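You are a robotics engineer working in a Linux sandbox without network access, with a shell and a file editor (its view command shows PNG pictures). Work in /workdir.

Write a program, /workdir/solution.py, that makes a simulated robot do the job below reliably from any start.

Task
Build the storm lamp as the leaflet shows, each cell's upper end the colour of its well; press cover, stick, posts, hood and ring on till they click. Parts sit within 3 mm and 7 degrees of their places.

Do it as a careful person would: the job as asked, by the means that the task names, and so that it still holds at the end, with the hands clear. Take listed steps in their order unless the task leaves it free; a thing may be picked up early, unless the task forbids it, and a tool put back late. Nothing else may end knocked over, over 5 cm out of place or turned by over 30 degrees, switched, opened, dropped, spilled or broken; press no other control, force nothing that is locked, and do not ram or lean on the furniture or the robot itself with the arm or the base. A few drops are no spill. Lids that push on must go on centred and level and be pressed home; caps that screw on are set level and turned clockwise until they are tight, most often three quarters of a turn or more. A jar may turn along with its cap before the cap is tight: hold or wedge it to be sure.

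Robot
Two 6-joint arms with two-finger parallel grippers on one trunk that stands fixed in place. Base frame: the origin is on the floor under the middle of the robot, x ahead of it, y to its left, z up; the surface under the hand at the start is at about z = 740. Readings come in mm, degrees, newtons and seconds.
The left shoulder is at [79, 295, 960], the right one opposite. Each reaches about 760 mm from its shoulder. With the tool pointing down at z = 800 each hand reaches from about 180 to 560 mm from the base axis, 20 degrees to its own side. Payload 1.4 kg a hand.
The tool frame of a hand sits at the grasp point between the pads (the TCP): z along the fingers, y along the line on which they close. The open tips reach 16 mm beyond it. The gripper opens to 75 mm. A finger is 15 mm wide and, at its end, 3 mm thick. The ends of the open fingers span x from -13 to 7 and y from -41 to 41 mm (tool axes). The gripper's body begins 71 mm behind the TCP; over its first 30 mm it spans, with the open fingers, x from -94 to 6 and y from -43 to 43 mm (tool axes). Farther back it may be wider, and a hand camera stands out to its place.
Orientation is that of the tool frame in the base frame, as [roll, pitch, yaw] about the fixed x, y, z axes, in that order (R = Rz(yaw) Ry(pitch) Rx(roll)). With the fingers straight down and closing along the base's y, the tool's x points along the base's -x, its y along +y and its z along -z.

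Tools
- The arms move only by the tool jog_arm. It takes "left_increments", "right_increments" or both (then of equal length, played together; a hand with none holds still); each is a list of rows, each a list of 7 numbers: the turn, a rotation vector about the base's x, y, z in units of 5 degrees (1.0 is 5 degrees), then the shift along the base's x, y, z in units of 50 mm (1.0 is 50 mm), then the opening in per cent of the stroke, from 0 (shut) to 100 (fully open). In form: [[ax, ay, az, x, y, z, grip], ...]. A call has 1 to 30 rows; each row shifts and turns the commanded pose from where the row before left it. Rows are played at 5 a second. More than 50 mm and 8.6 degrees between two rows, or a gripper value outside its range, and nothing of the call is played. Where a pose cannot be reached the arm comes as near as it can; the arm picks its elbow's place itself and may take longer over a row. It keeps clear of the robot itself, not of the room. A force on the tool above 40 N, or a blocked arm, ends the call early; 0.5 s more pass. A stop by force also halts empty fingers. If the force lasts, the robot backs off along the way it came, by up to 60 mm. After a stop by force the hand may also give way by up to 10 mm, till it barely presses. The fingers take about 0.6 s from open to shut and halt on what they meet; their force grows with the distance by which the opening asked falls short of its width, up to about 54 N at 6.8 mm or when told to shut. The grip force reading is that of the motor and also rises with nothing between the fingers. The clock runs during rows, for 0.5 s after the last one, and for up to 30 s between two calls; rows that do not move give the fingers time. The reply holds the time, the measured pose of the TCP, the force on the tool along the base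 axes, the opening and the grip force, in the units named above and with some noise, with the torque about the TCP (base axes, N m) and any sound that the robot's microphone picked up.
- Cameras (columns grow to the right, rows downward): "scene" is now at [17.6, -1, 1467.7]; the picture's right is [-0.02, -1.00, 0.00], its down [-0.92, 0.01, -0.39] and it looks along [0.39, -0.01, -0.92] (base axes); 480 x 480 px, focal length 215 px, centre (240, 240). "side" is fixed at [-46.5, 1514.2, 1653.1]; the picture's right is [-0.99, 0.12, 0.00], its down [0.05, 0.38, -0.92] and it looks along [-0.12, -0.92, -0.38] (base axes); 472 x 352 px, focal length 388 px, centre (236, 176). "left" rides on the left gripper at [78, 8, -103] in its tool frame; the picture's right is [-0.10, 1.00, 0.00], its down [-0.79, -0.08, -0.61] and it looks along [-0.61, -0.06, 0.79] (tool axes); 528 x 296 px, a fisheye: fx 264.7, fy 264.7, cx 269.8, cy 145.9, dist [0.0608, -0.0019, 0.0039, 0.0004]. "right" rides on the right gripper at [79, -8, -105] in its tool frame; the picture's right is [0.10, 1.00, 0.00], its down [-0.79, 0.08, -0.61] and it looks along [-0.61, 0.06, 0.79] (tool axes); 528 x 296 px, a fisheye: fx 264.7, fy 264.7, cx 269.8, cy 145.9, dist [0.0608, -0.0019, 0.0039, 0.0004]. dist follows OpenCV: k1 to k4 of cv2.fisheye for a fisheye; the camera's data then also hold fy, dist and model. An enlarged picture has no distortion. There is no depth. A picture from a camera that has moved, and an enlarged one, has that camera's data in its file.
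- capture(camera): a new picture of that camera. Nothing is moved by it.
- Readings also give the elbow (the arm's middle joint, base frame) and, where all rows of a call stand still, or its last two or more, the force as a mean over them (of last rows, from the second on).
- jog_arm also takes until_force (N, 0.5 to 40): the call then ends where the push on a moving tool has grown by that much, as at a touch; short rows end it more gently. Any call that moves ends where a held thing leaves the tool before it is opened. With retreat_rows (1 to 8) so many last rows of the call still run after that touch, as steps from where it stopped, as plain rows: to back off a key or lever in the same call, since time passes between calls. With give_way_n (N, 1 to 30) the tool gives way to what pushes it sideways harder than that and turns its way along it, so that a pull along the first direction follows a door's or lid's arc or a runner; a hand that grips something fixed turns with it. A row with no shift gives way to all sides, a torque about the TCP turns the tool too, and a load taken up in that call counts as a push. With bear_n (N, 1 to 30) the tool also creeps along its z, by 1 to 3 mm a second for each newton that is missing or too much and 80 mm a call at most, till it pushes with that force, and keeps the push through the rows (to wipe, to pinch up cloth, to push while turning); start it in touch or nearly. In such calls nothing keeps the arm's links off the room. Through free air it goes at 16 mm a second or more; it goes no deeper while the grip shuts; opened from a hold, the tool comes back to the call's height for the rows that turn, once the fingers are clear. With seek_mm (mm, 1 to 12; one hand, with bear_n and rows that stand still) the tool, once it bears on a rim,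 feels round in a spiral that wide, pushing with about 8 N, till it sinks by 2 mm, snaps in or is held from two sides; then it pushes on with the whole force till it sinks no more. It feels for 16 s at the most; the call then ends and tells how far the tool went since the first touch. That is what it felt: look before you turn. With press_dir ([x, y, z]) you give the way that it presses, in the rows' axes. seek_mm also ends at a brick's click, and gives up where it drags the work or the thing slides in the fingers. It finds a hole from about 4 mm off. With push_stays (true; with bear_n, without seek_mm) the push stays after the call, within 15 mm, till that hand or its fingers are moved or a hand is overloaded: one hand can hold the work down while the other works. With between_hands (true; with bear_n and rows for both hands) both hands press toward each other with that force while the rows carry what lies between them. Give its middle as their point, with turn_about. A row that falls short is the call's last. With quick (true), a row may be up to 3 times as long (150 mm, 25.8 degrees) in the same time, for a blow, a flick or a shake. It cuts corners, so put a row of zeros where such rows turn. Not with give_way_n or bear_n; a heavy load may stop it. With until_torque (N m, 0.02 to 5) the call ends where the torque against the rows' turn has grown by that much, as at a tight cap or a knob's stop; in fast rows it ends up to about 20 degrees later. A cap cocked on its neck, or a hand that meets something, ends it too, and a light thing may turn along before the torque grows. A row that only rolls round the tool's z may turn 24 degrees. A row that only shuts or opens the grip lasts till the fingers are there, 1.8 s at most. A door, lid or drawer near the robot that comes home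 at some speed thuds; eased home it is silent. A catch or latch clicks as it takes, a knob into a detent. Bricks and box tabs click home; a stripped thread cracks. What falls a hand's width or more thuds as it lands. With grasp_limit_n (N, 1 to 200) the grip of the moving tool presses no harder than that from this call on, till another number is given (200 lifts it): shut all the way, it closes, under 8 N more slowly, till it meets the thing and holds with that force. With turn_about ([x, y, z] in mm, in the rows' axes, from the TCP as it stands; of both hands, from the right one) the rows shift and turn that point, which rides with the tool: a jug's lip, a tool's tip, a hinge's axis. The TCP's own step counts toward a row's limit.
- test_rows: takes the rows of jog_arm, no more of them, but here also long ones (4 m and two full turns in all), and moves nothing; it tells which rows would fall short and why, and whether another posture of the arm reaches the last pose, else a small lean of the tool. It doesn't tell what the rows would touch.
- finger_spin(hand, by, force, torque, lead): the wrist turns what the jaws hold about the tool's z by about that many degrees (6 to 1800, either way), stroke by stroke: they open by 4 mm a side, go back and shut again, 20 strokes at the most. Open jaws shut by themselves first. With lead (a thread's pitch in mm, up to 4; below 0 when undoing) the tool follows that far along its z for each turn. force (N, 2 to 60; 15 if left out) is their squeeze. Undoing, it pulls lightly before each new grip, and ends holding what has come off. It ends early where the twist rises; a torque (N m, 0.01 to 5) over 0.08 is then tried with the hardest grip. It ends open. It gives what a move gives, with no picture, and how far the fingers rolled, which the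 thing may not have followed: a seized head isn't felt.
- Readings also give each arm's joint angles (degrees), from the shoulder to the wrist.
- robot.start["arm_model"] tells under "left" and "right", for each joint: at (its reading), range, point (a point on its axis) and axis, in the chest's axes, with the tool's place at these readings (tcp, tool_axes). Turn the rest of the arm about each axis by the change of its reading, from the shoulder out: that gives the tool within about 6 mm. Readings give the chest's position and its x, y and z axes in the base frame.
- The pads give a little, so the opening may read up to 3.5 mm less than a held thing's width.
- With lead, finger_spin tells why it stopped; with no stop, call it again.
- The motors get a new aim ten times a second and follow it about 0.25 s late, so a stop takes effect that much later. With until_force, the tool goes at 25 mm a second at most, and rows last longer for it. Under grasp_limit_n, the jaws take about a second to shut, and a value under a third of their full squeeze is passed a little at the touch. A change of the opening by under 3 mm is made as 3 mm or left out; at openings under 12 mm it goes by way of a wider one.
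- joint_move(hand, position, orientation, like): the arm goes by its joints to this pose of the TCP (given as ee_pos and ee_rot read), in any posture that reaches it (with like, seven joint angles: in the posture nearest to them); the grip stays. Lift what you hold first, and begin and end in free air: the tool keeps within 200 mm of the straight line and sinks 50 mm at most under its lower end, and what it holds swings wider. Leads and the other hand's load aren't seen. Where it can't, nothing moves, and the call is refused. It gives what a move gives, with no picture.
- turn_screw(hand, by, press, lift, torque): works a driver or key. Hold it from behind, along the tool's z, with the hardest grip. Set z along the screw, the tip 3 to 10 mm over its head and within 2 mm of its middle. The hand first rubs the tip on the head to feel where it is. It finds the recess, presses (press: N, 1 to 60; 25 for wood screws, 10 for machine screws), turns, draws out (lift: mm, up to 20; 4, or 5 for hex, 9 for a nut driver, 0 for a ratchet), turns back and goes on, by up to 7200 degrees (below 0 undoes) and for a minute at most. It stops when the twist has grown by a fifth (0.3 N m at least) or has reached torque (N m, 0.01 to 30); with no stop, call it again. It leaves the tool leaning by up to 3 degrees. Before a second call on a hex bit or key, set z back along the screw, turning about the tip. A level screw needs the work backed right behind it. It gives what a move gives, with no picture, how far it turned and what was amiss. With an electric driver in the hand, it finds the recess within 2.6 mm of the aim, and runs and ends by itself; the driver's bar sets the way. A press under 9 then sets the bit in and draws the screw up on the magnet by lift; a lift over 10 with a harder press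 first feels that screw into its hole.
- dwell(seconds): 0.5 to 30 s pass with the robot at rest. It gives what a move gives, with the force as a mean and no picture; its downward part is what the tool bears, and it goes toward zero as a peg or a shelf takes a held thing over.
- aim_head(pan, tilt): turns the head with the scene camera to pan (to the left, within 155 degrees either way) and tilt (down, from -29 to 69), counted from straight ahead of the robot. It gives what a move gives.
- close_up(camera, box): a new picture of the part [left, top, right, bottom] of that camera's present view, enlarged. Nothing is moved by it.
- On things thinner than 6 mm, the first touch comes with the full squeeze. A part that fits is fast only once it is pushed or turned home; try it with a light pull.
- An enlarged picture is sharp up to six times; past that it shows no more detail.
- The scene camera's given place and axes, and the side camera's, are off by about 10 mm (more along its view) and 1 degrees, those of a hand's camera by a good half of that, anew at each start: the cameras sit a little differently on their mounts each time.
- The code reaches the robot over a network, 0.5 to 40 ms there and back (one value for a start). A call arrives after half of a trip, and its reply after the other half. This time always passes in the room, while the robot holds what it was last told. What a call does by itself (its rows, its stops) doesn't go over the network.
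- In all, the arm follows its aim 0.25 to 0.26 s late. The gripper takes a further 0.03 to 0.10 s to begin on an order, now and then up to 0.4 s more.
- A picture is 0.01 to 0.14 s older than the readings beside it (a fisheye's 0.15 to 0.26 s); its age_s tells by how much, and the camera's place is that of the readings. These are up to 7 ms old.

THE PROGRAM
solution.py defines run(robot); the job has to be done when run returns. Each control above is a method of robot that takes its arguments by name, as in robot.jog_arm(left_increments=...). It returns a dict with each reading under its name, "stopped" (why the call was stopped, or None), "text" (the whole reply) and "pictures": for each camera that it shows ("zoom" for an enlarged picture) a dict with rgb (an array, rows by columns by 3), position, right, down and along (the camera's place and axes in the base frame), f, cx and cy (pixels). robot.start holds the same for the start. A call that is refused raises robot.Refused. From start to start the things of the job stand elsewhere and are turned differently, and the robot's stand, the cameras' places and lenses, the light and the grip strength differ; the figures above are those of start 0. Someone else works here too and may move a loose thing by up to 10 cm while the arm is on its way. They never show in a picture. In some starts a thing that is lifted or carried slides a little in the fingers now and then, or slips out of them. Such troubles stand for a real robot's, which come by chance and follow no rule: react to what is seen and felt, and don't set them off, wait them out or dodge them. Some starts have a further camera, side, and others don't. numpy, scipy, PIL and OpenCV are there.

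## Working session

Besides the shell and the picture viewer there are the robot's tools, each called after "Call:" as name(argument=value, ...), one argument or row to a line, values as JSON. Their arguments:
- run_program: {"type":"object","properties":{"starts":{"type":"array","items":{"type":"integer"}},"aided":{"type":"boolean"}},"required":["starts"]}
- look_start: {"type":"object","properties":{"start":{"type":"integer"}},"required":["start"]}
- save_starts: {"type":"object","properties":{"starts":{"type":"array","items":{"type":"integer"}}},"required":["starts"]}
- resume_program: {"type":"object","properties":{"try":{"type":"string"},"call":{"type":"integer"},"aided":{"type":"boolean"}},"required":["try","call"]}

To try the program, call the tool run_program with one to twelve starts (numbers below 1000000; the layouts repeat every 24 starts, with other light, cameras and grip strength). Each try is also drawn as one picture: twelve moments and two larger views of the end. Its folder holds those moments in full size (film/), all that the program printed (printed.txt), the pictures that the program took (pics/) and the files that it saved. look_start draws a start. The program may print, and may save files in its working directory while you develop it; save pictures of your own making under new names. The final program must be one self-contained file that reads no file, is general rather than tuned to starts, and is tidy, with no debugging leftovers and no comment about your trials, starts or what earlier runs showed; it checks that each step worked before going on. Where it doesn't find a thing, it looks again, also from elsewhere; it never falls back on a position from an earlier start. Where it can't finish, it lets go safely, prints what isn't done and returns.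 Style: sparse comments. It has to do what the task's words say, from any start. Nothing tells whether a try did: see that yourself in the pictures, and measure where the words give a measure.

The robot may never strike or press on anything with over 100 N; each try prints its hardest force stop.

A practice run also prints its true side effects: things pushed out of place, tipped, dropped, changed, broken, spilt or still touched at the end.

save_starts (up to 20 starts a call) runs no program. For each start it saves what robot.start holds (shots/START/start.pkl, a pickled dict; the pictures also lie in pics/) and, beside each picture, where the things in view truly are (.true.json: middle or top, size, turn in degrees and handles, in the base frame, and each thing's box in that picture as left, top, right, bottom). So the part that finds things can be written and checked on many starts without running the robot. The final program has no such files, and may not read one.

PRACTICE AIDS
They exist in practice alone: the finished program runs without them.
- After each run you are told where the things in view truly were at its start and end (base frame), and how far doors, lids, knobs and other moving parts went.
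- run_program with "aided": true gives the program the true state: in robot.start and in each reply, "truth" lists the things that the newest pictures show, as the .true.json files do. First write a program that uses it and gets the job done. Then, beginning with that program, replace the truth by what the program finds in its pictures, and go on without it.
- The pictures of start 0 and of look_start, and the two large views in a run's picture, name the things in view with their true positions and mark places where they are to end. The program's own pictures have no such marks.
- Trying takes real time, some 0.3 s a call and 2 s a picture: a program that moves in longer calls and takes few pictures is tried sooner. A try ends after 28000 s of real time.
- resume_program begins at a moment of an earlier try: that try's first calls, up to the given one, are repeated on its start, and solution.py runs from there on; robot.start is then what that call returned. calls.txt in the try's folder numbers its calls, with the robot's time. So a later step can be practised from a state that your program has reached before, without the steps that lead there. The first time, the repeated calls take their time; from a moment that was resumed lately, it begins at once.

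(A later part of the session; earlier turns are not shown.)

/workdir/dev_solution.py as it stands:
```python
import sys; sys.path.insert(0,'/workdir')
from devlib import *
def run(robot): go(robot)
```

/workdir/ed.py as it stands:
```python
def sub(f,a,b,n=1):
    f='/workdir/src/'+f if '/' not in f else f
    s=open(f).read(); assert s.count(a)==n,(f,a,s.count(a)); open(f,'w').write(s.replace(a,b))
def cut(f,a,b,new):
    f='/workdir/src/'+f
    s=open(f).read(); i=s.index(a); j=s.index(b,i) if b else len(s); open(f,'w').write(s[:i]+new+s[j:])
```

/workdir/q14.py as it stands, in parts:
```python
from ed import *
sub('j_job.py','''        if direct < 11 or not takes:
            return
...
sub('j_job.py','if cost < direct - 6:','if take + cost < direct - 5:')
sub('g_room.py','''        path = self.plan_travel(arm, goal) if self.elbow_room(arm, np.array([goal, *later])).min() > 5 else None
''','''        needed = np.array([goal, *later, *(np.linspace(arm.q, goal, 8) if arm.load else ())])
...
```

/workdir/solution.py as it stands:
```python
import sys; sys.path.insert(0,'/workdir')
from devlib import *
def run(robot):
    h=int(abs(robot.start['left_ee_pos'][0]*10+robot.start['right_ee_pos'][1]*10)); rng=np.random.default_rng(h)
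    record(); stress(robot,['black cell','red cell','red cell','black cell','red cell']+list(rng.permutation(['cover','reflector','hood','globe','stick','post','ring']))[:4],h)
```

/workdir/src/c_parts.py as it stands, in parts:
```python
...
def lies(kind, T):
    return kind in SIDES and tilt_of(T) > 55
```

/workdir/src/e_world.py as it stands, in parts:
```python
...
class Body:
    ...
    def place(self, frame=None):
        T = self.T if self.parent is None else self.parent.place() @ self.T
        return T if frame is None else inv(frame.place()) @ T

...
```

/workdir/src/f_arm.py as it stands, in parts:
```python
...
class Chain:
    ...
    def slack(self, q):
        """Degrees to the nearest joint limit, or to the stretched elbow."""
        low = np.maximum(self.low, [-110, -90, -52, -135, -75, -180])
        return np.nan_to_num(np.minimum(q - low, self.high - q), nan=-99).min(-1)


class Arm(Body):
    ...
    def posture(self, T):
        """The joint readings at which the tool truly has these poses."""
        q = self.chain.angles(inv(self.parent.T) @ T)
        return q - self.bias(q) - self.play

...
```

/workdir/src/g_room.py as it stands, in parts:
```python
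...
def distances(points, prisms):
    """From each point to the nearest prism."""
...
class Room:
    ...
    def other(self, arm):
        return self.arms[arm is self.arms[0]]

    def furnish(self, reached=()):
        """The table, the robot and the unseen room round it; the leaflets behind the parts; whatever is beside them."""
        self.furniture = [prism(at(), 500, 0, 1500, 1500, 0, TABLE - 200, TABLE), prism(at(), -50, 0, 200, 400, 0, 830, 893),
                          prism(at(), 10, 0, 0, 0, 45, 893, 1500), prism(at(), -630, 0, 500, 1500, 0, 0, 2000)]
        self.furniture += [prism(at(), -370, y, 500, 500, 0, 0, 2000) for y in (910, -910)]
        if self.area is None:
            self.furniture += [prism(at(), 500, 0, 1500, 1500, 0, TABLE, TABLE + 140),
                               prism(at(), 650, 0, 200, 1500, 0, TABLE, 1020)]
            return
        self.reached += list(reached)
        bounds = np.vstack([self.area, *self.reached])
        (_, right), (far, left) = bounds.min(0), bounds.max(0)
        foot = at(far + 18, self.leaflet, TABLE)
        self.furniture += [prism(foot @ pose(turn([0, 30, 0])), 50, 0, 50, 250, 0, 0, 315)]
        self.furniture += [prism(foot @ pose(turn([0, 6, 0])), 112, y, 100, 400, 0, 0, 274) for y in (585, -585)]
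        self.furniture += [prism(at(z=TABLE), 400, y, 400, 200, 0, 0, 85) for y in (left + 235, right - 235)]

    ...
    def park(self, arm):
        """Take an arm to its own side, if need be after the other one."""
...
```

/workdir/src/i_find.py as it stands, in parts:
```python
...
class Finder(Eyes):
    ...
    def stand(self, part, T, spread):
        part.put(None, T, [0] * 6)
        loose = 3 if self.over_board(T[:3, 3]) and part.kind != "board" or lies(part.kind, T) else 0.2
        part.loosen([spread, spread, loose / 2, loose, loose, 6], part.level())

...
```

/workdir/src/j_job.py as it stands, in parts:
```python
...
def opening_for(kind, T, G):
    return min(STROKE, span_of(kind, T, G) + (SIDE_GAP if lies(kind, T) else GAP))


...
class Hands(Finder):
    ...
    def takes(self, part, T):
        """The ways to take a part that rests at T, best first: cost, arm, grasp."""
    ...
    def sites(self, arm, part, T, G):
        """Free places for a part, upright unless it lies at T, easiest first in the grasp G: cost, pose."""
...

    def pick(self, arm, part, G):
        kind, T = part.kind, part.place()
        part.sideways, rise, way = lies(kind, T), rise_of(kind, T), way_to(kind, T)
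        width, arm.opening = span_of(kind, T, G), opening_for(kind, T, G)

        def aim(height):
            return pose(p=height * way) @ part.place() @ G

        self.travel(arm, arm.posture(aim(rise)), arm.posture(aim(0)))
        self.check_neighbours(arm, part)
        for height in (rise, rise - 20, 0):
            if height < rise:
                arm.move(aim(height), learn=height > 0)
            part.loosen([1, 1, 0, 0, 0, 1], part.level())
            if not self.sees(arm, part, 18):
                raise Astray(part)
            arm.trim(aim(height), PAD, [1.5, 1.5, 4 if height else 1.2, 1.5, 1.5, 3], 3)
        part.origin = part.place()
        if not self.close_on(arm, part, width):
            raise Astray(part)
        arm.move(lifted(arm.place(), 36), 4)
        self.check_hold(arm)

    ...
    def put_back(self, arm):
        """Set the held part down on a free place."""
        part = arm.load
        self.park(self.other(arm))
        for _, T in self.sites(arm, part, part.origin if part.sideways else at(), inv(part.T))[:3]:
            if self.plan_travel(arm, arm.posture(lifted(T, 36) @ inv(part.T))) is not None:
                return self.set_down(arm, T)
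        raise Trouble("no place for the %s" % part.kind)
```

```bash
cd /workdir && cat devlib.py && cat mock.py && cat src/c_parts.py | tail -75
```

```text
# development harness: logging, overlays, truth, checkpoints
from lib import *
class Link:
    def __init__(s,robot,n=0): s.r=robot; s.start=robot.start; s.n=n; s.truth={}; s.Refused=robot.Refused; s.keep(robot.start)
    def keep(s,r):
        if r.get('truth'):
            new=r['truth']['things'] if isinstance(r['truth'],dict) else r['truth']; names={t['name'] for t in new}
            s.things=[t for t in s.__dict__.get('things',[]) if t['name'] not in names]+list(new)
            for t in (r['truth']['things'] if isinstance(r['truth'],dict) else r['truth']):
                if t['name'] in NAMES and 8<t['tilt'] and t['centre'][2]<800 and not (t['name']=='carrying ring' and t['centre'][2]<750):
                    key=(t['name'],round(t['tilt']/10),round(t['centre'][0]/20),round(t['centre'][1]/20))
                    if key not in s.truth: s.truth[key]=1; print(s.n,'TRUTH',t['name'],t['centre'],t['tilt'],file=LOG)
    def __getattr__(s,k):
        if k.startswith('_') or k in('r','last','things'): raise AttributeError(k)
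        def f(**kw):
            s.n+=1; r=getattr(s.r,k)(**kw); s.keep(r)
            if k=='test_rows' and 'every row' not in r['text']: print('   ',s.n,'TEST',r['text'][:600],file=LOG)
            if k=='jog_arm' and fmt(r['text']) not in('','heard: snap') and not (r['stopped'] or 'out of reach' in r['text']): print('   ',s.n,'TEXT',fmt(r['text'])[:300],file=LOG)
            if k=='jog_arm' and (r['stopped'] or 'out of reach' in r['text']): print(s.n,'STOP',fmt(r['text'])[:500],file=LOG)
            return r
        return f
    def __getstate__(s): return {'n':s.n}
LOG=open('log.txt','a',buffering=1)
def fmt(w):
    if isinstance(w,str) and '\n' in w: return ' | '.join(l[:110] for l in w.split('\n') if not l.startswith(('left','right','chest','head','time','stops so')) or 'reach' in l)
    return '%.2f'%w if isinstance(w,float) else str(np.round(w,1)) if isinstance(w,np.ndarray) else str(w)
KEEP=True; FURNISH=True
class Dev:
    def say(s,*w): print(s.robot.n,*map(fmt,w),file=LOG)
    def note(s,pic,body,shape,T,sight):
        print('   ',s.robot.n,pic.arm.side[0],body.kind,'score %.2f n %d sur %.0f'%(sight.score,sight.count,sight.surprise),gap(T,sight.T).round(1),file=LOG)
        os.makedirs('ov',exist_ok=True)
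        pic.im=draw(pic,[(shape,sight.T)],1,s.scenery(pic.arm.camera,body),getattr(pic,'im',None),9,(255,0,255) if sight.score>.2 else (0,0,255))
        Image.fromarray(pic.im).save('ov/%04d.jpg'%s.robot.n,quality=88)
        if KEEP:
            os.makedirs('fits',exist_ok=True); c=pic.arm.camera
            pic.fits={**getattr(pic,'fits',{}),(body.kind,body.cols.start):(T,sight.T,sight.score)}
            data=dict(png=cv2.imencode('.png',pic.rgb)[1],f=pic.f,dist=pic.dist,cx=pic.centre[0]+.5,cy=pic.centre[1]+.5,right=pic.read[:3,0],down=pic.read[:3,1],along=pic.read[:3,2],position=pic.read[:3,3])
            pickle.dump(dict(data=data,side=pic.arm.side,fits=pic.fits,parts={(p.kind,p.cols.start):p.place(c) for p in s.parts},hands=[(round(a.width),a.place(c)) for a in s.arms],cam=c.place()),open('fits/%04d.pkl'%s.robot.n,'wb'))
    def mark(s,name):
        pickle.dump(s,open('ck_%s_%d.pkl'%(name,s.robot.n),'wb')); s.say('=====',name,'t=%.0f'%time.process_time())
    def versus(s,*parts):
        for p in parts:
            c=[T for n,T,_ in getattr(s.robot,'last',[]) if n==p.kind]
            if c:
                T=min(c,key=lambda T:norm(T[:3,3]-p.place()[:3,3])); s.say('TRUE',p.kind,T[:3,3],yaw_of(T),'est-true',p.place()[:3,3]-T[:3,3])
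def resume(robot,file):
    J=pickle.load(open('/workdir/runs/'+file,'rb')); J.robot.__init__(robot,J.robot.n)
    if not hasattr(J,'reached'): J.reached=[]; J.leaflet=J.get('board')[0].T[1,3]-155
    for a in J.arms: a.unsure=getattr(a,'unsure',variance([3]*3+[.1]*15))
    for p in J.parts: p.shape=SHAPES[p.kind] if p.kind!='base' else p.shape
    return J

class J(Dev,Builder): pass
def go(robot,ck=None):
    if isinstance(ck,list):
        ck=min(ck,key=lambda c:sum(norm(a.read_pose[:3,3]-robot.start[a.side+'_ee_pos']) for a in pickle.load(open('/workdir/runs/'+c,'rb')).arms)); print(ck)
    j=resume(robot,ck) if ck else J(Link(robot))
    if ck and j.area is not None and FURNISH: j.furnish()
    if ck and not hasattr(j,'astray'): j.astray=[]; j.attempt=0
    try:
        if not ck: j.prepare()
        j.build(); print('DONE',j.robot.n)
    except Trouble as e: print('FAILED',j.robot.n,e)
    j.withdraw()
    print('troubles:',[l.strip()[:70] for l in open('log.txt') if 'TROUBLE' in l][:6])

def record():
    drive=Arm.drive; F=open('moves.pkl','ab')
    def d(s,path,push=None,learn=True):
        q0,L=s.q.copy(),s.learnt.copy(); c,way=s.commands(path,push); t=drive(s,path,push,learn)
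        pickle.dump(dict(n=s.robot.n,side=s.side,q0=q0,path=np.array(path),cmd=c,way=way,q=s.q.copy(),learnt=L,push=push,learn=learn,load=s.load and s.load.kind,force=s.force,command=s.command,read=s.read_pose),F); F.flush()
        return t
    Arm.drive=d
def inject(kinds,seed=0):
    drive=Arm.drive; rng=np.random.default_rng(seed); kinds=list(kinds)
    def d(s,path,push=None,learn=True):
        if s.load is not None and s.load.kind in kinds and not push and len(path)>7 and np.abs(path[-1]-s.q).max()>12:
            kinds.remove(s.load.kind); k=max(2,int(len(path)*rng.uniform(.15,.75))); drive(s,path[:k],None,False)
            print(s.robot.n,'INJECT drop',s.load.kind,s.load.place()[:3,3].round(),file=LOG); s.grip(s.span+12); s.grip(0)
        return drive(s,path,push,learn)
    Arm.drive=d

def truth_near(j,part):
    name={'red cell':'lamp cell','black cell':'lamp cell'}.get(part.kind) or [k for k,v in NAMES.items() if v==part.kind][0]
    return [(t['centre'],t['tilt']) for t in getattr(j.robot,'things',[]) if t['name']==name]
def stress(robot,kinds,seed):
    j=J(Link(robot)); rng=np.random.default_rng(seed); j.persist(j.survey,'survey'); j.chart(); j.mark('s0'); res=[]
    def take(part):
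        part.seat=None; ways=j.takes(part,part.place())
        if not ways: raise Astray(part) if j.attempt%3==1 else Trouble('no grasp')
        _,arm,G=ways[0]; j.say('take',part.kind,ways[0][0],tilt_of(part.place())); j.pick(arm,part,G); return True
    for kind in kinds:
        part=j.get(kind)[rng.integers(len(j.get(kind)))]; j.astray=[]
        try:
            j.persist(lambda:take(part),'first take'); arm=part.parent
            j.park(j.other(arm))
            for _ in range(60):
                G=j.root.place()@at(*rng.normal(0,15,2),{'red cell':51,'black cell':51,'cover':72}.get(kind,100),rng.uniform(0,360))
                goal=arm.posture(G@inv(part.T)) if not part.sideways else arm.posture(at(*(G[:3,3]-part.place()[:3,3]))@arm.place())
                path=j.plan_travel(arm,goal) if j.elbow_room(arm,goal)>5 else None
                if path is not None: break
            else: path=arm.straight(lifted(arm.place(),20))
            k=int(len(path)*rng.uniform(.1,1)); rows=arm.rows(arm.commands(path)[0][:k+3])[0]; arm.command=arm.rows(arm.commands(path)[0][:k+3])[1]
            rows=[r[:6]+[0 if i<len(rows)-3 else min(100,(arm.span+14)/.75)] for i,r in enumerate(rows)]
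            arm.load=None; arm.opening=min(75,arm.span+14); arm.jog(rows,path[:k+3]); arm.relax(); part.attach(None); n0=j.robot.n
            j.say('DROP',kind,part.place()[:3,3]); j.mark('drop'); j.astray=[part]; j.attempt=1
            try: j.recover(); found='found'
            except Trouble as e: found='LOST'
            mid=apply(part.place(),part.shape.middle); tr=min(truth_near(j,part),key=lambda t:norm(mid-t[0]),default=None)
            r='%s %s %d calls est %s tilt %.0f true %s'%(kind,found,j.robot.n-n0,mid.round(),tilt_of(part.place()),tr if found=='found' else truth_near(j,part))
            if found=='found':
                j.astray=[]
                def again():
                    if part.parent is None: take(part)
                    if part.kind in TOPPLES and not part.sideways: part.parent.grip(40); part.parent.load=None; j.parts.remove(part); return True
                    j.put_back(part.parent); return True
                try: j.persist(again,'again'); r+=' | ok (%d)'%j.attempt
                except Trouble as e: r+=' | '+str(e)
            else: j.parts.remove(part)
        except Trouble as e: r='%s: %s'%(kind,e)
        j.say('RESULT',r); print(r)
        for arm in j.arms:
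            if arm.load is not None: arm.grip(60); j.parts.remove(arm.load); arm.load=None
# kinematic stand-in for the robot: planning tests without pictures
from devlib import *
class Mock:
    Refused=RuntimeError
    def __init__(s,start,job=None):
        s.start=pickle.load(open('/workdir/shots/%d/start.pkl'%start,'rb')); s.job=job; s.n=0; s.t=0; s.cmd={}; s.w={'left':75,'right':75}
        s.chain={k:Chain(s.start,k) for k in s.w}; s.want={}
        for k in s.w: s.cmd[k]=pose(Rotation.from_euler('xyz',s.start[k+'_ee_rot'],degrees=True).as_matrix(),s.start[k+'_ee_pos'])
    def dwell(s,**k): return s.jog_arm()
    def capture(s,camera): return s.start
    def test_rows(s,**k): s.n+=1; return {'text':'every row is in reach'}
    def jog_arm(s,**kw):
        s.n+=1; r={'text':'snap','stopped':None}
        for k in s.w:
            rows=kw.get(k+'_increments',[]); s.t+=len(rows)*.2
            for row in rows:
                T=s.cmd[k]; s.cmd[k]=pose(turn(np.array(row[:3])*5)@T[:3,:3],T[:3,3]+np.array(row[3:6])*50)
                s.w[k]=row[6]*.75 if row[6] else s.want[k]
            c=s.chain[k]; q=c.angles(inv(c.shoulder)@s.cmd[k]); T=s.cmd[k]
            j=np.zeros(7); j[JOINTS]=q*c.signs+SQUARE
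            r.update({k+'_ee_pos':T[:3,3],k+'_ee_rot':Rotation.from_matrix(T[:3,:3]).as_euler('xyz',degrees=True),k+'_width':s.w[k],k+'_contact_force':[0,0,0],k+'_joint angles':j})
        return r

class Blind:
    def picture(s,*a): pass
    def check_neighbours(s,*a): pass
    def look(s,arm,point,radius,*bodies,least=0): return [.5]*len(bodies)
    def mark(s,name): s.say('=====',name,'t=%.0f'%time.process_time())
    def close_on(s,arm,part,w): s.robot.r.want[arm.side]=w; return super().close_on(arm,part,w)
    def view(s,arm,*a,**k):
        r=super().view(arm,*a,**k)
        if not r: s.say('NO VIEW',arm.side)
        return r
Arm.lag=lambda s,q,way:0*np.asarray(q)
def hand_shape(width, whole):
    """The fingers in the tool's frame; whole, also the rest of the gripper."""
    cuts = ((14, 7, -4.7, 3), (-5, 4.5, -24.4, 7.3), (-42, 6, -55.4, 20.5), (-58, 6, -90, 25))[:4 if whole else 3]
    half = width / 2 - 0.4
    blocks = [("K", [corner for z, near, far, thick in pair
                     for corner in box((near, far), (s * (half + (16 - z) / 20), s * (half + thick)), (z,))])
              for s in (1, -1) for pair in zip(cuts, cuts[1:])]
    if whole:
        return Shape([(-44, 0, (0, -200, "K", 30, -200, "K", 30, -101))],
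                     blocks + [("K", box((-94, 6), (-45, 45), (-101, -66)))])
    shape = Shape([], blocks, plain=True)
    shape.lines = [line for line in shape.lines if line[0][2] != line[1][2] or line[0][2] > 0]
    return shape


SHAPES = {
    "robot": Shape([], [("-", box((-250, 153), (-400, 400), (830, 895)))]),
    "board": board_shape(),
    "base": base_shape("RKRK"),
    "cover": cover_shape(),
    "hood": hood_shape(),
    "stick": stick_shape(),
    "red cell": cell_shape("R"),
    "black cell": cell_shape("K"),
    "reflector": Shape([(0, 0, (0, 0, "-", 24.5, 0, "-", 25.4, 3, "-", 15.9, 14, "-", 15.9, 26, "-",
                                12.5, 26, "-.", 12.5, 0))]),
    "globe": Shape([(0, 0, (26.5, 1, "-", 28.9, 1, "-", 28.9, 88.6, "W", 26.5, 88.6, "-.", 26.5, 1))]),
    "post": Shape([(0, 0, (0, 0, "-", 3.3, 0, "-", 3.3, 9, "-", 5, 9, "-", 5, 89, "-", 3.3, 89, "-",
                           3.3, 97, "-", 2.3, 98, "W", 0, 98))]),
    "ring": Shape([(0, 0, (0, 0, "K", 4, 0, "K", 5, 1, "K", 5, 11.8, "K", 10, 11.8, "K", 10, 24.1, "K", 0, 24.1))],
                  hoop=(HOOP, 18.85, 2.9)),
}

CELLS = ("red cell", "black cell")
COUNTS = {"board": 1, "base": 1, "cover": 1, "hood": 1, "globe": 1, "reflector": 1, "ring": 1, "red cell": 2, "black cell": 2}
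MARKS = {"base": (Shape([], [KEY]), 90), "cover": (Shape([], [ARROW]), 180)}

# Parts on their side: the tilt, the height of the middle, the width at the grip and its place along the part.
SIDES = {"red cell": (90, 13, 26, 13), "black cell": (90, 13, 26, 13), "stick": (90, 8, 16, 26), "post": (90, 5, 10, 47),
         "globe": (90, 28.5, 57, 30), "ring": (100.6, 8.6, 20, 17.5)}
LYING = {kind: pose(turn([tilt, 0, 0]), height * UP) @ pose(p=-SHAPES[kind].middle) for kind, (tilt, height, *_) in SIDES.items()}

# Rough bulk for keeping clear: x, y, half length, half width, radius, from z, to z.
BULK = {
    "board": [(0, 0, 129, 69, 1, 0, 18)],
    "base": [(0, 0, 0, 0, 46, 0, 33.4)],
    "cover": [(0, 0, 0, 0, 46, 0, 40), (0, 0, 0, 0, 12, 40, 60), (0, 0, 0, 0, 32.6, 40, 42),
              (POST_X, 0, 0, 0, 6.5, 40, 50), (-POST_X, 0, 0, 0, 6.5, 40, 50)],
    "hood": [(0, 0, 0, 0, 48, 0, 6), (0, 0, 0, 0, 19, 6, 32)],
    "stick": [(0, 0, 0, 0, 8, 0, 70)],
    "red cell": [(0, 0, 0, 0, 13, 0, 50)],
    "black cell": [(0, 0, 0, 0, 13, 0, 50)],
    "reflector": [(0, 0, 0, 0, 25, 0, 8), (0, 0, 0, 0, 16, 8, 26)],
    "globe": [(0, 0, 0, 0, 28.5, 0, 89)],
    "post": [(0, 0, 0, 0, 5, 0, 98)],
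    "ring": [(0, 0, 0, 0, 10, 0, 24), (0, 0, 19, 0, 3, 24, 64.5)],
}

# Width at the grip, height of the fingertips on the part, squeeze (N).
GRIPS = {"cover": (24, 44, 200), "hood": (38, 18, 200), "stick": (16, 50, 200),
         "red cell": (26, 35, 200), "black cell": (26, 35, 200), "reflector": (31.5, 16, 20), "globe": (57, 72, 20),
         "post": (10, 80, 200), "ring": (44, 35, 200)}

# What takes each part and the height of its seat on that. Then heights over the seat: where
# the part enters, where it comes to rest unpressed, and from where it comes straight down.
SEATS = {"red cell": ("base", 6, 27.7, 0, 45), "black cell": ("base", 6, 27.7, 0, 45), "cover": ("base", 25.7, 8, 2.5, 46),
         "stick": ("cover", 49, 11, 7.5, 28), "reflector": ("cover", 40, 20, 0, 94), "globe": ("cover", 40.5, 6.5, 0, 95),
         "post": ("cover", 41, 9, 4, 28), "hood": ("cover", 130.3, 8.7, 4.5, 24), "ring": ("hood", 20, 12, 8, 28)}
CLICKS = ("cover", "stick", "post", "hood", "ring")
TOPPLES = ("stick", "post", "ring")
KEYED = ("base", "cover", "hood", "ring")


def lies(kind, T):
    return kind in SIDES and tilt_of(T) > 55
```

```bash
cd /workdir && cat src/e_world.py && cat lg.py && ls runs | tail -30 && ls runs/034_start8 runs/034_start12
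```

```text
# ---------------------------------------------------------------- what is where

def adjoint(T):
    R = T[:3, :3]
    return np.block([[R, np.cross(np.eye(3), T[:3, 3]) @ R * np.pi / 180], [np.zeros((3, 3)), R]])


def variance(sigma):
    return np.diag(np.square(np.asarray(sigma, float)))


class Body:
    """A frame whose pose in its parent (None: the room) is known only roughly."""

    def __init__(self, world, kind, parent, T, sigma):
        self.world, self.kind, self.parent, self.T = world, kind, parent, T
        self.shape, self.rates, self.merit, self.sure = SHAPES.get(kind), np.eye(6), 0, False
        self.cols = world.add(self, sigma)

    def correct(self, d):
        self.T = nudge(self.T, d)

    def place(self, frame=None):
        T = self.T if self.parent is None else self.parent.place() @ self.T
        return T if frame is None else inv(frame.place()) @ T

    def jacobian(self, frame=None):
        J = np.zeros((6, len(self.world.P))) if self.parent is None else adjoint(inv(self.T)) @ self.parent.jacobian()
        J[:, self.cols] += self.rates
        return J if frame is None else J - adjoint(frame.place(self)) @ frame.jacobian()

    def doubt(self, frame=None):
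        J = self.jacobian(frame)
        return J @ self.world.P @ J.T

    def level(self):
        """The room's axes in the middle of a part, in that part's frame."""
        return pose(self.place()[:3, :3].T, self.shape.middle)

    def loosen(self, sigma, about=np.eye(4)):
        A = adjoint(about)
        self.world.P[self.cols, self.cols] += A @ variance(sigma) @ A.T

    def put(self, parent, T, sigma, about=np.eye(4)):
        self.parent, self.T = parent, T
        self.world.P[self.cols] = self.world.P[:, self.cols] = 0
        self.loosen(sigma, about)

    def attach(self, parent, change=np.eye(4)):
        J, P = adjoint(inv(change)) @ self.jacobian(parent), self.world.P
        self.T, self.parent = self.place(parent) @ change, parent
        P[self.cols] = J @ P
        P[:, self.cols] = P @ J.T

    def surprise(self, frame, T, info):
        d = gap(self.place(frame), T)
        return d @ np.linalg.solve(np.eye(6) + info @ self.doubt(frame), info @ d)

    def observe(self, frame, T, info):
        J, P = self.jacobian(frame), self.world.P
        gain = P @ J.T @ np.linalg.solve(np.eye(6) + info @ J @ P @ J.T, info)
        d = gain @ gap(self.place(frame), T)
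        P -= gain @ J @ P
        P[:] = (P + P.T) / 2
        for body in self.world.bodies:
            body.correct(d[body.cols])


class World:
    """One Kalman filter over the parts' poses and the errors of arms and cameras."""

    def __init__(self):
        self.bodies, self.P = [], np.zeros((0, 0))

    def add(self, body, sigma):
        n = len(self.P)
        self.P = np.pad(self.P, (0, len(sigma)))
        self.P[n:, n:] = variance(sigma)
        self.bodies.append(body)
        return slice(n, len(self.P))
import sys,re
d,a,b=sys.argv[1],int(sys.argv[2]),int(sys.argv[3]); fits=len(sys.argv)>4
for l in open('/workdir/runs/%s/log.txt'%d):
    m=re.match(r'(\s*)(\d+) ',l)
    if m and a<=int(m.group(2))<=b and (fits and re.search(sys.argv[4],l) or not m.group(1)): print(re.sub(r'\s+',' ',l).strip().replace('np.float64','')[:150])
026_start0
027_start1
027_start11
027_start5
028_start1
029_start13
029_start14
029_start17
029_start2
029_start20
029_start23
030_start2
031_start10
031_start15
031_start21
031_start3
031_start6
031_start9
032_start0
032_start1
033_start16
033_start19
033_start4
033_start8
034_start12
034_start16
034_start18
034_start19
034_start22
034_start8
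runs/034_start12:
calls.txt
ck_drop_124.pkl
ck_drop_179.pkl
ck_drop_249.pkl
ck_drop_313.pkl
ck_drop_369.pkl
ck_drop_421.pkl
ck_drop_477.pkl
ck_drop_525.pkl
ck_drop_575.pkl
ck_s0_105.pkl
film
film.png
fits
log.txt
moves.pkl
ov
pics
printed.txt
solution.py

runs/034_start8:
calls.txt
ck_drop_143.pkl
ck_drop_215.pkl
ck_drop_265.pkl
ck_drop_321.pkl
ck_drop_369.pkl
ck_drop_415.pkl
ck_drop_490.pkl
ck_drop_536.pkl
ck_drop_93.pkl
ck_s0_72.pkl
film
film.png
fits
log.txt
moves.pkl
ov
pics
printed.txt
solution.py
```

```bash
cd /workdir && python lg.py 034_start8 143 215 | cut -c1-140; echo; python lg.py 034_start12 179 249 | cut -c1-140
```

```text
143 DROP red cell [438.5 119.3 819.8]
143 ===== drop t=84
144 view 127 1.27
147 find red cell [439. 119.] 0.09 0.27 [491.1 7.6 725.5] 47.37
147 view 96 1.19
150 pin red cell 0 [491.1 7.6 725.5] 47.37
152 view 103 1.50
155 pin red cell 0 [491.1 7.6 725.5] 47.37
157 view 120 1.32
160 find red cell [390. 40.] 0.07 0.18 [342.4 -32.8 766.3] 28.00
161 find red cell [390. 200.] 0.49
161 view 105 1.21
164 inspect red cell [(0.51), (0.35)] red cell
164 take red cell 0.05 90.51
174 width 24.50
178 TROUBLE no place for the red cell
181 TROUBLE no place for the red cell
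184 TROUBLE no place for the red cell
187 TROUBLE no place for the red cell
190 TROUBLE no place for the red cell
193 TROUBLE no place for the red cell
195 TROUBLE no place for the red cell
197 TROUBLE no place for the red cell
197 RESULT red cell found 21 calls est [419. 226. 753.] tilt 91 true ([412.0, 227.0, 753.0], 90) | again: no place for the red cell
198 take red cell 0.22 0.01
208 width 24.30
215 DROP red cell [357.3 97. 804.8]
215 ===== drop t=97

179 DROP red cell [394.7 129.6 866.1]
179 ===== drop t=89
180 view 124 1.25
183 find red cell [393. 130.3] 0.46
183 view 115 1.15
186 inspect red cell [(0.46), (0.36)] red cell
186 take red cell 8.96 89.85
201 width 48.90
205 TROUBLE no place for the red cell
208 TROUBLE no place for the red cell
211 TROUBLE no place for the red cell
214 TROUBLE no place for the red cell
217 TROUBLE no place for the red cell
220 TROUBLE no place for the red cell
222 TROUBLE no place for the red cell
224 TROUBLE no place for the red cell
224 RESULT red cell found 7 calls est [402. 149. 771.] tilt 90 true ([394.0, 152.0, 771.0], 90) | again: no place for the red cell
225 take red cell 0.01 0.09
241 width 24.30
249 DROP red cell [424.8 -40.2 791.6]
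249 ===== drop t=95
```

```bash
cd /workdir && cat > t12.py <<'EOF'
from devlib import *
import devlib
devlib.LOG=sys.stdout
for ck,xy in (('034_start8/ck_drop_143.pkl',(419,226)),('034_start12/ck_drop_179.pkl',(402,149))):
    j=pickle.load(open('runs/'+ck,'rb'))
    part=[p for p in j.parts if p.kind=='red cell' and p.place()[2,3]>760][0]
    for yaw in (0,60,120,200,280):
        T=at(*xy,TABLE,yaw)@LYING[part.kind]; j.stand(part,T,3); j.attempt=0
        tk=j.takes(part,T)
        if not tk: print('no take'); continue
        c,arm,G=tk[0]
        s=j.sites(arm,part,T,G)
        print(ck,yaw,arm.side,round(c,2),len(s),[(round(a,1),b[:3,3].round()) for a,b in s[:3]])
EOF
OMP_NUM_THREADS=1 python t12.py
```

```text
034_start8/ck_drop_143.pkl 0 left 2.01 0 []
034_start8/ck_drop_143.pkl 60 left 8.05 0 []
034_start8/ck_drop_143.pkl 120 left 5.56 0 []
034_start8/ck_drop_143.pkl 200 left 9.01 0 []
034_start8/ck_drop_143.pkl 280 left 3.32 0 []
no take
no take
no take
no take
no take
```

```bash
cd /workdir && cat >> t12.py <<'EOF'
j=pickle.load(open('runs/034_start8/ck_drop_143.pkl','rb')); self=j
part=[p for p in j.parts if p.kind=='red cell' and p.place()[2,3]>760][0]
T=at(419,226,TABLE,0)@LYING[part.kind]; j.stand(part,T,3); j.attempt=0
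c,arm,G=j.takes(part,T)[0]
radius, rest, obstacles = part.shape.size, at(z=TABLE), self.obstacles(part)[1:]
rest=rest @ LYING[part.kind] @ at(yaw=np.degrees(np.arctan2(T[2, 0], T[2, 1])))
points = self.random.uniform(self.area.min(0), self.area.max(0), (3000, 2))
sides = ConvexHull(self.area).equations
room = distances(np.c_[points, np.full(len(points), TABLE + 15)], obstacles)
room = np.minimum(room, 30 - (points @ sides[:, :2].T + sides[:, 2]).max(1)) - radius
print(radius,np.sort(room)[-70:].round(1))
points = points[room > min(35, np.sort(room)[-60])][:200]
print(points.round()[:30])
poses = np.array([at(*point, 0, self.random.uniform(0, 360)) @ rest for point in points])
print(arm.chain.slack(arm.posture(poses@G)).round())
print([(p.kind,p.place()[:3,3].round()) for p in j.parts])
EOF
OMP_NUM_THREADS=1 python t12.py | tail -52
```

```text
034_start8/ck_drop_143.pkl 0 left 2.01 0 []
034_start8/ck_drop_143.pkl 60 left 8.05 0 []
034_start8/ck_drop_143.pkl 120 left 5.56 0 []
034_start8/ck_drop_143.pkl 200 left 9.01 0 []
034_start8/ck_drop_143.pkl 280 left 3.32 0 []
no take
no take
no take
no take
no take
31.0322412983658 [18.8 18.9 19.2 19.2 19.4 19.5 20.  20.2 21.2 21.3 21.5 21.7 22.3 22.3 22.7 23.  23.  23.2 23.3 23.8 24.  24.2 24.3 24.4 24.7 24.7 24.9 25.  25.1 26.8 27.1
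 27.2 27.4 27.7 27.8 27.8 28.1 28.4 28.5 28.9 29.  29.  29.4 30.2 31.6 32.  32.1 32.3 32.9 33.  33.  33.3 34.  34.1 34.2 34.3 34.8 34.9 35.4 37.  37.1 37.2
 37.6 37.7 38.2 38.3 40.3 40.4 42.2 44.8]
[[ 405. -307.]
 [ 385. -306.]
 [ 358. -277.]
 [ 411. -299.]
 [ 354. -278.]
 [ 370. -292.]
 [ 419. -334.]
 [ 405. -313.]
 [ 421. -320.]
 [ 418. -302.]
 [ 409. -345.]
 [ 354. -287.]
 [ 396. -313.]
 [ 418. -312.]
 [ 395. -316.]
 [ 413. -343.]
 [ 395. -344.]
 [ 391. -303.]
 [ 386. -326.]
 [ 370. -299.]
 [ 364. -306.]
 [ 395. -324.]
 [ 399. -300.]
 [ 381. -313.]
 [ 394. -295.]
 [ 379. -284.]
 [ 365. -276.]
 [ 417. -313.]
 [ 358. -289.]
 [ 366. -297.]]
[-99. -99. -99. -99. -99. -99. -99. -99. -99. -99. -99. -99. -99. -99. -99. -99. -99. -99. -99. -99. -99. -99. -99. -99. -99. -99. -99. -99. -99. -99. -99.
 -99. -99. -99. -99. -99. -99. -99. -99. -99. -99. -99. -99. -99. -99. -99. -99. -99. -99. -99. -99. -99. -99. -99. -99. -99. -99. -99. -99.]
[('hood', array([ 435., -201.,  740.])), ('base', array([351., -58., 740.])), ('black cell', array([332.,  68., 745.])), ('ring', array([510.,   9., 754.])), ('board', array([368., 108., 740.])), ('red cell', array([419., 251., 753.])), ('cover', array([ 285., -207.,  740.])), ('globe', array([ 405., -426.,  740.])), ('reflector', array([ 311., -367.,  740.])), ('red cell', array([406., 260., 740.])), ('post', array([402.,  67., 749.])), ('post', array([403., 147., 749.])), ('stick', array([468., 147., 746.])), ('black cell', array([471., -84., 753.]))]
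```

```bash
cd /workdir && cat ed.py && cat > /tmp/e1.py <<'EOF'
import sys; sys.path.insert(0,'/workdir')
from ed import *
cut('j_job.py','        points = self.random.uniform(self.area.min(0)','    def pick(self',
'''        points = self.random.uniform(self.area.min(0), self.area.max(0), (8000, 2))
        sides = ConvexHull(self.area).equations
        room = distances(np.c_[points, np.full(len(points), TABLE + 15)], obstacles)
        room = np.minimum(room, 30 - (points @ sides[:, :2].T + sides[:, 2]).max(1)) - radius
        points, tight = points[room > 0], (np.maximum(0, 35 - room[room > 0]) / 12) ** 2
        poses = np.array([at(*point, 0, self.random.uniform(0, 360)) @ rest for point in points]).reshape(-1, 4, 4)
        easy = [i for i in np.argsort(tight) if arm.chain.slack(arm.posture(poses[i] @ G)) > 8][:200]
        costs = tight[easy] + self.costs(arm, poses[easy] @ G, 40 * UP, opening_for(part.kind, T, G), obstacles)
        return [(costs[i], poses[easy[i]]) for i in np.argsort(costs)[:15] if costs[i] < np.inf]

''')
EOF
python /tmp/e1.py; sed -n '/def sites/,/def pick/p' src/j_job.py; time OMP_NUM_THREADS=1 python t12.py | head -5
```

```text
def sub(f,a,b,n=1):
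    f='/workdir/src/'+f if '/' not in f else f
    s=open(f).read(); assert s.count(a)==n,(f,a,s.count(a)); open(f,'w').write(s.replace(a,b))
def cut(f,a,b,new):
    f='/workdir/src/'+f
    s=open(f).read(); i=s.index(a); j=s.index(b,i) if b else len(s); open(f,'w').write(s[:i]+new+s[j:])
    def sites(self, arm, part, T, G):
        """Free places for a part, upright unless it lies at T, easiest first in the grasp G: cost, pose."""
        radius, rest, obstacles = part.shape.radius, at(z=TABLE), self.obstacles(part)[1:]
        if lies(part.kind, T):
            radius, rest = part.shape.size, rest @ LYING[part.kind] @ at(yaw=np.degrees(np.arctan2(T[2, 0], T[2, 1])))
        points = self.random.uniform(self.area.min(0), self.area.max(0), (8000, 2))
        sides = ConvexHull(self.area).equations
        room = distances(np.c_[points, np.full(len(points), TABLE + 15)], obstacles)
        room = np.minimum(room, 30 - (points @ sides[:, :2].T + sides[:, 2]).max(1)) - radius
        points, tight = points[room > 0], (np.maximum(0, 35 - room[room > 0]) / 12) ** 2
        poses = np.array([at(*point, 0, self.random.uniform(0, 360)) @ rest for point in points]).reshape(-1, 4, 4)
        easy = [i for i in np.argsort(tight) if arm.chain.slack(arm.posture(poses[i] @ G)) > 8][:200]
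        costs = tight[easy] + self.costs(arm, poses[easy] @ G, 40 * UP, opening_for(part.kind, T, G), obstacles)
        return [(costs[i], poses[easy[i]]) for i in np.argsort(costs)[:15] if costs[i] < np.inf]

    def pick(self, arm, part, G):
034_start8/ck_drop_143.pkl 0 left 2.01 15 [(np.float64(1.8), array([263., -79., 753.])), (np.float64(2.0), array([262.,   3., 753.])), (np.float64(2.2), array([263., -89., 753.]))]
034_start8/ck_drop_143.pkl 60 left 8.05 15 [(np.float64(1.9), array([252., -82., 753.])), (np.float64(2.4), array([262.,  -4., 753.])), (np.float64(2.4), array([259.,  13., 753.]))]
034_start8/ck_drop_143.pkl 120 left 5.57 15 [(np.float64(2.6), array([271., -89., 753.])), (np.float64(3.5), array([332., 236., 753.])), (np.float64(3.6), array([259., -70., 753.]))]
034_start8/ck_drop_143.pkl 200 left 9.01 15 [(np.float64(2.0), array([ 263., -127.,  753.])), (np.float64(2.1), array([274., -45., 753.])), (np.float64(2.1), array([ 256., -137.,  753.]))]
034_start8/ck_drop_143.pkl 280 left 3.31 15 [(np.float64(1.9), array([269., -36., 753.])), (np.float64(2.1), array([ 261., -128.,  753.])), (np.float64(3.2), array([291., -95., 753.]))]
real	0m3.731s
user	0m3.573s
sys	0m0.096s
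```

```bash
cd /workdir && cat > /tmp/e1.py <<'EOF'
import sys; sys.path.insert(0,'/workdir')
from ed import *
cut('j_job.py','        points, tight = points[room > 0]','    def pick(self',
'''        points, tight = points[room > 0], (np.maximum(0, 30 - room[room > 0]) / 7) ** 2
        poses = np.array([at(*point, 0, self.random.uniform(0, 360)) @ rest for point in points]).reshape(-1, 4, 4)
        tight[arm.chain.slack(arm.posture(poses @ G)) < 8] = np.inf
        easy = np.argsort(tight)[:200]
        costs = tight[easy] + self.costs(arm, poses[easy] @ G, 40 * UP, opening_for(part.kind, T, G), obstacles)
        return [(costs[i], poses[easy[i]]) for i in np.argsort(costs)[:15] if costs[i] < np.inf]

''')
sub('j_job.py','''        """Set the held part down on a free place."""
        part = arm.load
        self.park(self.other(arm))
        for _, T in self.sites(arm, part, part.origin if part.sideways else at(), inv(part.T))[:3]:
''','''        """Set the held part down on a free place, or into its socket if it would topple."""
        part = arm.load
        self.park(self.other(arm))
        places = [T for _, T in self.sites(arm, part, part.origin if part.sideways else at(), inv(part.T))[:4]]
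        for T in [part.origin] * (part.kind in TOPPLES and not lies(part.kind, part.origin)) + places:
''')
sub('g_room.py','''        bounds = np.vstack([self.area, *self.reached])
''','''        bounds = np.vstack([self.area, *(points - [16, 0] for points in self.reached)])
''')
EOF
python /tmp/e1.py; OMP_NUM_THREADS=1 python t12.py | head -2; cat t4.py; (OMP_NUM_THREADS=1 timeout 560 python t4.py 0 1 2 3 4 5 > /tmp/t4a.txt 2>&1 &  OMP_NUM_THREADS=1 timeout 560 python t4.py 6 7 8 9 10 11 > /tmp/t4b.txt 2>&1; wait); cut -c1-220 /tmp/t4a.txt /tmp/t4b.txt
```

```text
034_start8/ck_drop_143.pkl 0 left 2.01 15 [(np.float64(2.4), array([263., -79., 753.])), (np.float64(2.8), array([262.,   3., 753.])), (np.float64(3.2), array([263., -89., 753.]))]
034_start8/ck_drop_143.pkl 60 left 8.05 15 [(np.float64(2.6), array([252., -82., 753.])), (np.float64(3.5), array([262.,  -4., 753.])), (np.float64(3.7), array([259.,  13., 753.]))]
from mock import *
from lay import layout
class M(Blind,Dev,Builder):
    def say(s,*w):
        if w[0]=='plan' and (w[2]>6 or w[1] in('ring','pass')): s.out.append('|%s %.0f%s%.0f'%(w[1][:3],w[2],(w[3] or '-')[0],w[4] or 0))
        if w[0]=='meetings': s.out.append('M%d %s %s %s'%(w[1],w[2][:1].round(),w[3].astype(int),w[4].astype(int)))
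        if w[0]=='NO VIEW': s.out.append('NV')
        if w[0]=='relay': s.out.append('|RELAY %.0f>%.0f%s'%(w[2],w[3],'' if w[4] is not None else ' none'))
        if w[0]=='TROUBLE': s.out.append('['+w[1][:28]+']')
    def survey(s):
        for n,T,t in true_poses(layout(s.st)):
            if n=='board': T=T@at(yaw=90)
            if n=='ring': T=at(*t['centre'][:2],TABLE,t['yaw'])@LYING['ring']
            if n not in('post','stick'): s.parts.append(Body(s.world,n,None,T,[3,3,.2,.1,.1,3]))
        s.wells='RKRK'; return True
    def persist(s,work,f):
        try: super().persist(work,f)
        except Trouble as e: s.out.append('FAIL')
    def is_home(s,arm,part):
        part.put(s.host(part),part.seat,[.3]*6); return True
    def recover(s):
        s.n=getattr(s,'n',0)+1
        if s.n>2: raise Trouble('x')
        super().recover()
if __name__=='__main__':
  for st in map(int,sys.argv[1:]):
    t=time.time(); j=M(Link(Mock(st))); j.st=st; j.out=[]; j.prepare(); j.build(); j.withdraw()
    print(st,j.root.place()[:2,3].round(),' '.join(j.out),'%.0fs'%(time.time()-t),flush=True)
0 [273.   5.] |RELAY 16>4 |cov 6l10 |rin 3l13 |pas 5r10 36s
1 [303.  -6.] |rin 2l13 |pas 5r20 32s
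2 [290.   2.] |RELAY 11>1 |rin 1l0 |pas 6r10 NV 47s
3 [ 277. -161.] |rin 5l13 |pas 3r10 19s
4 [299.  -9.] |rin 3l21 |pas 5r20 25s
5 [502. -60.] |pos 7l40 |rin 4l10 |pas 8r30 15s
6 [ 390. -110.] |rin 1l0 |pas 4r10 20s
7 [428. -65.] |rin 2l0 |pas 6r20 21s
8 [349. -56.] |rin 2l21 |pas 5r20 17s
9 [311.  -8.] |bla 14l10 |rin 2r10 |pas 5l20 23s
10 [422. -94.] |rin 9l31 |pas 10r30 24s
11 [359. -52.] |RELAY inf>7 |rin 7r20 |pas 8l20 27s
```

```bash
cd /workdir && cp dev_solution.py solution.py && df -h /workdir | tail -1
```

```text
/dev/vda        252G   11G   71G  14% /
```

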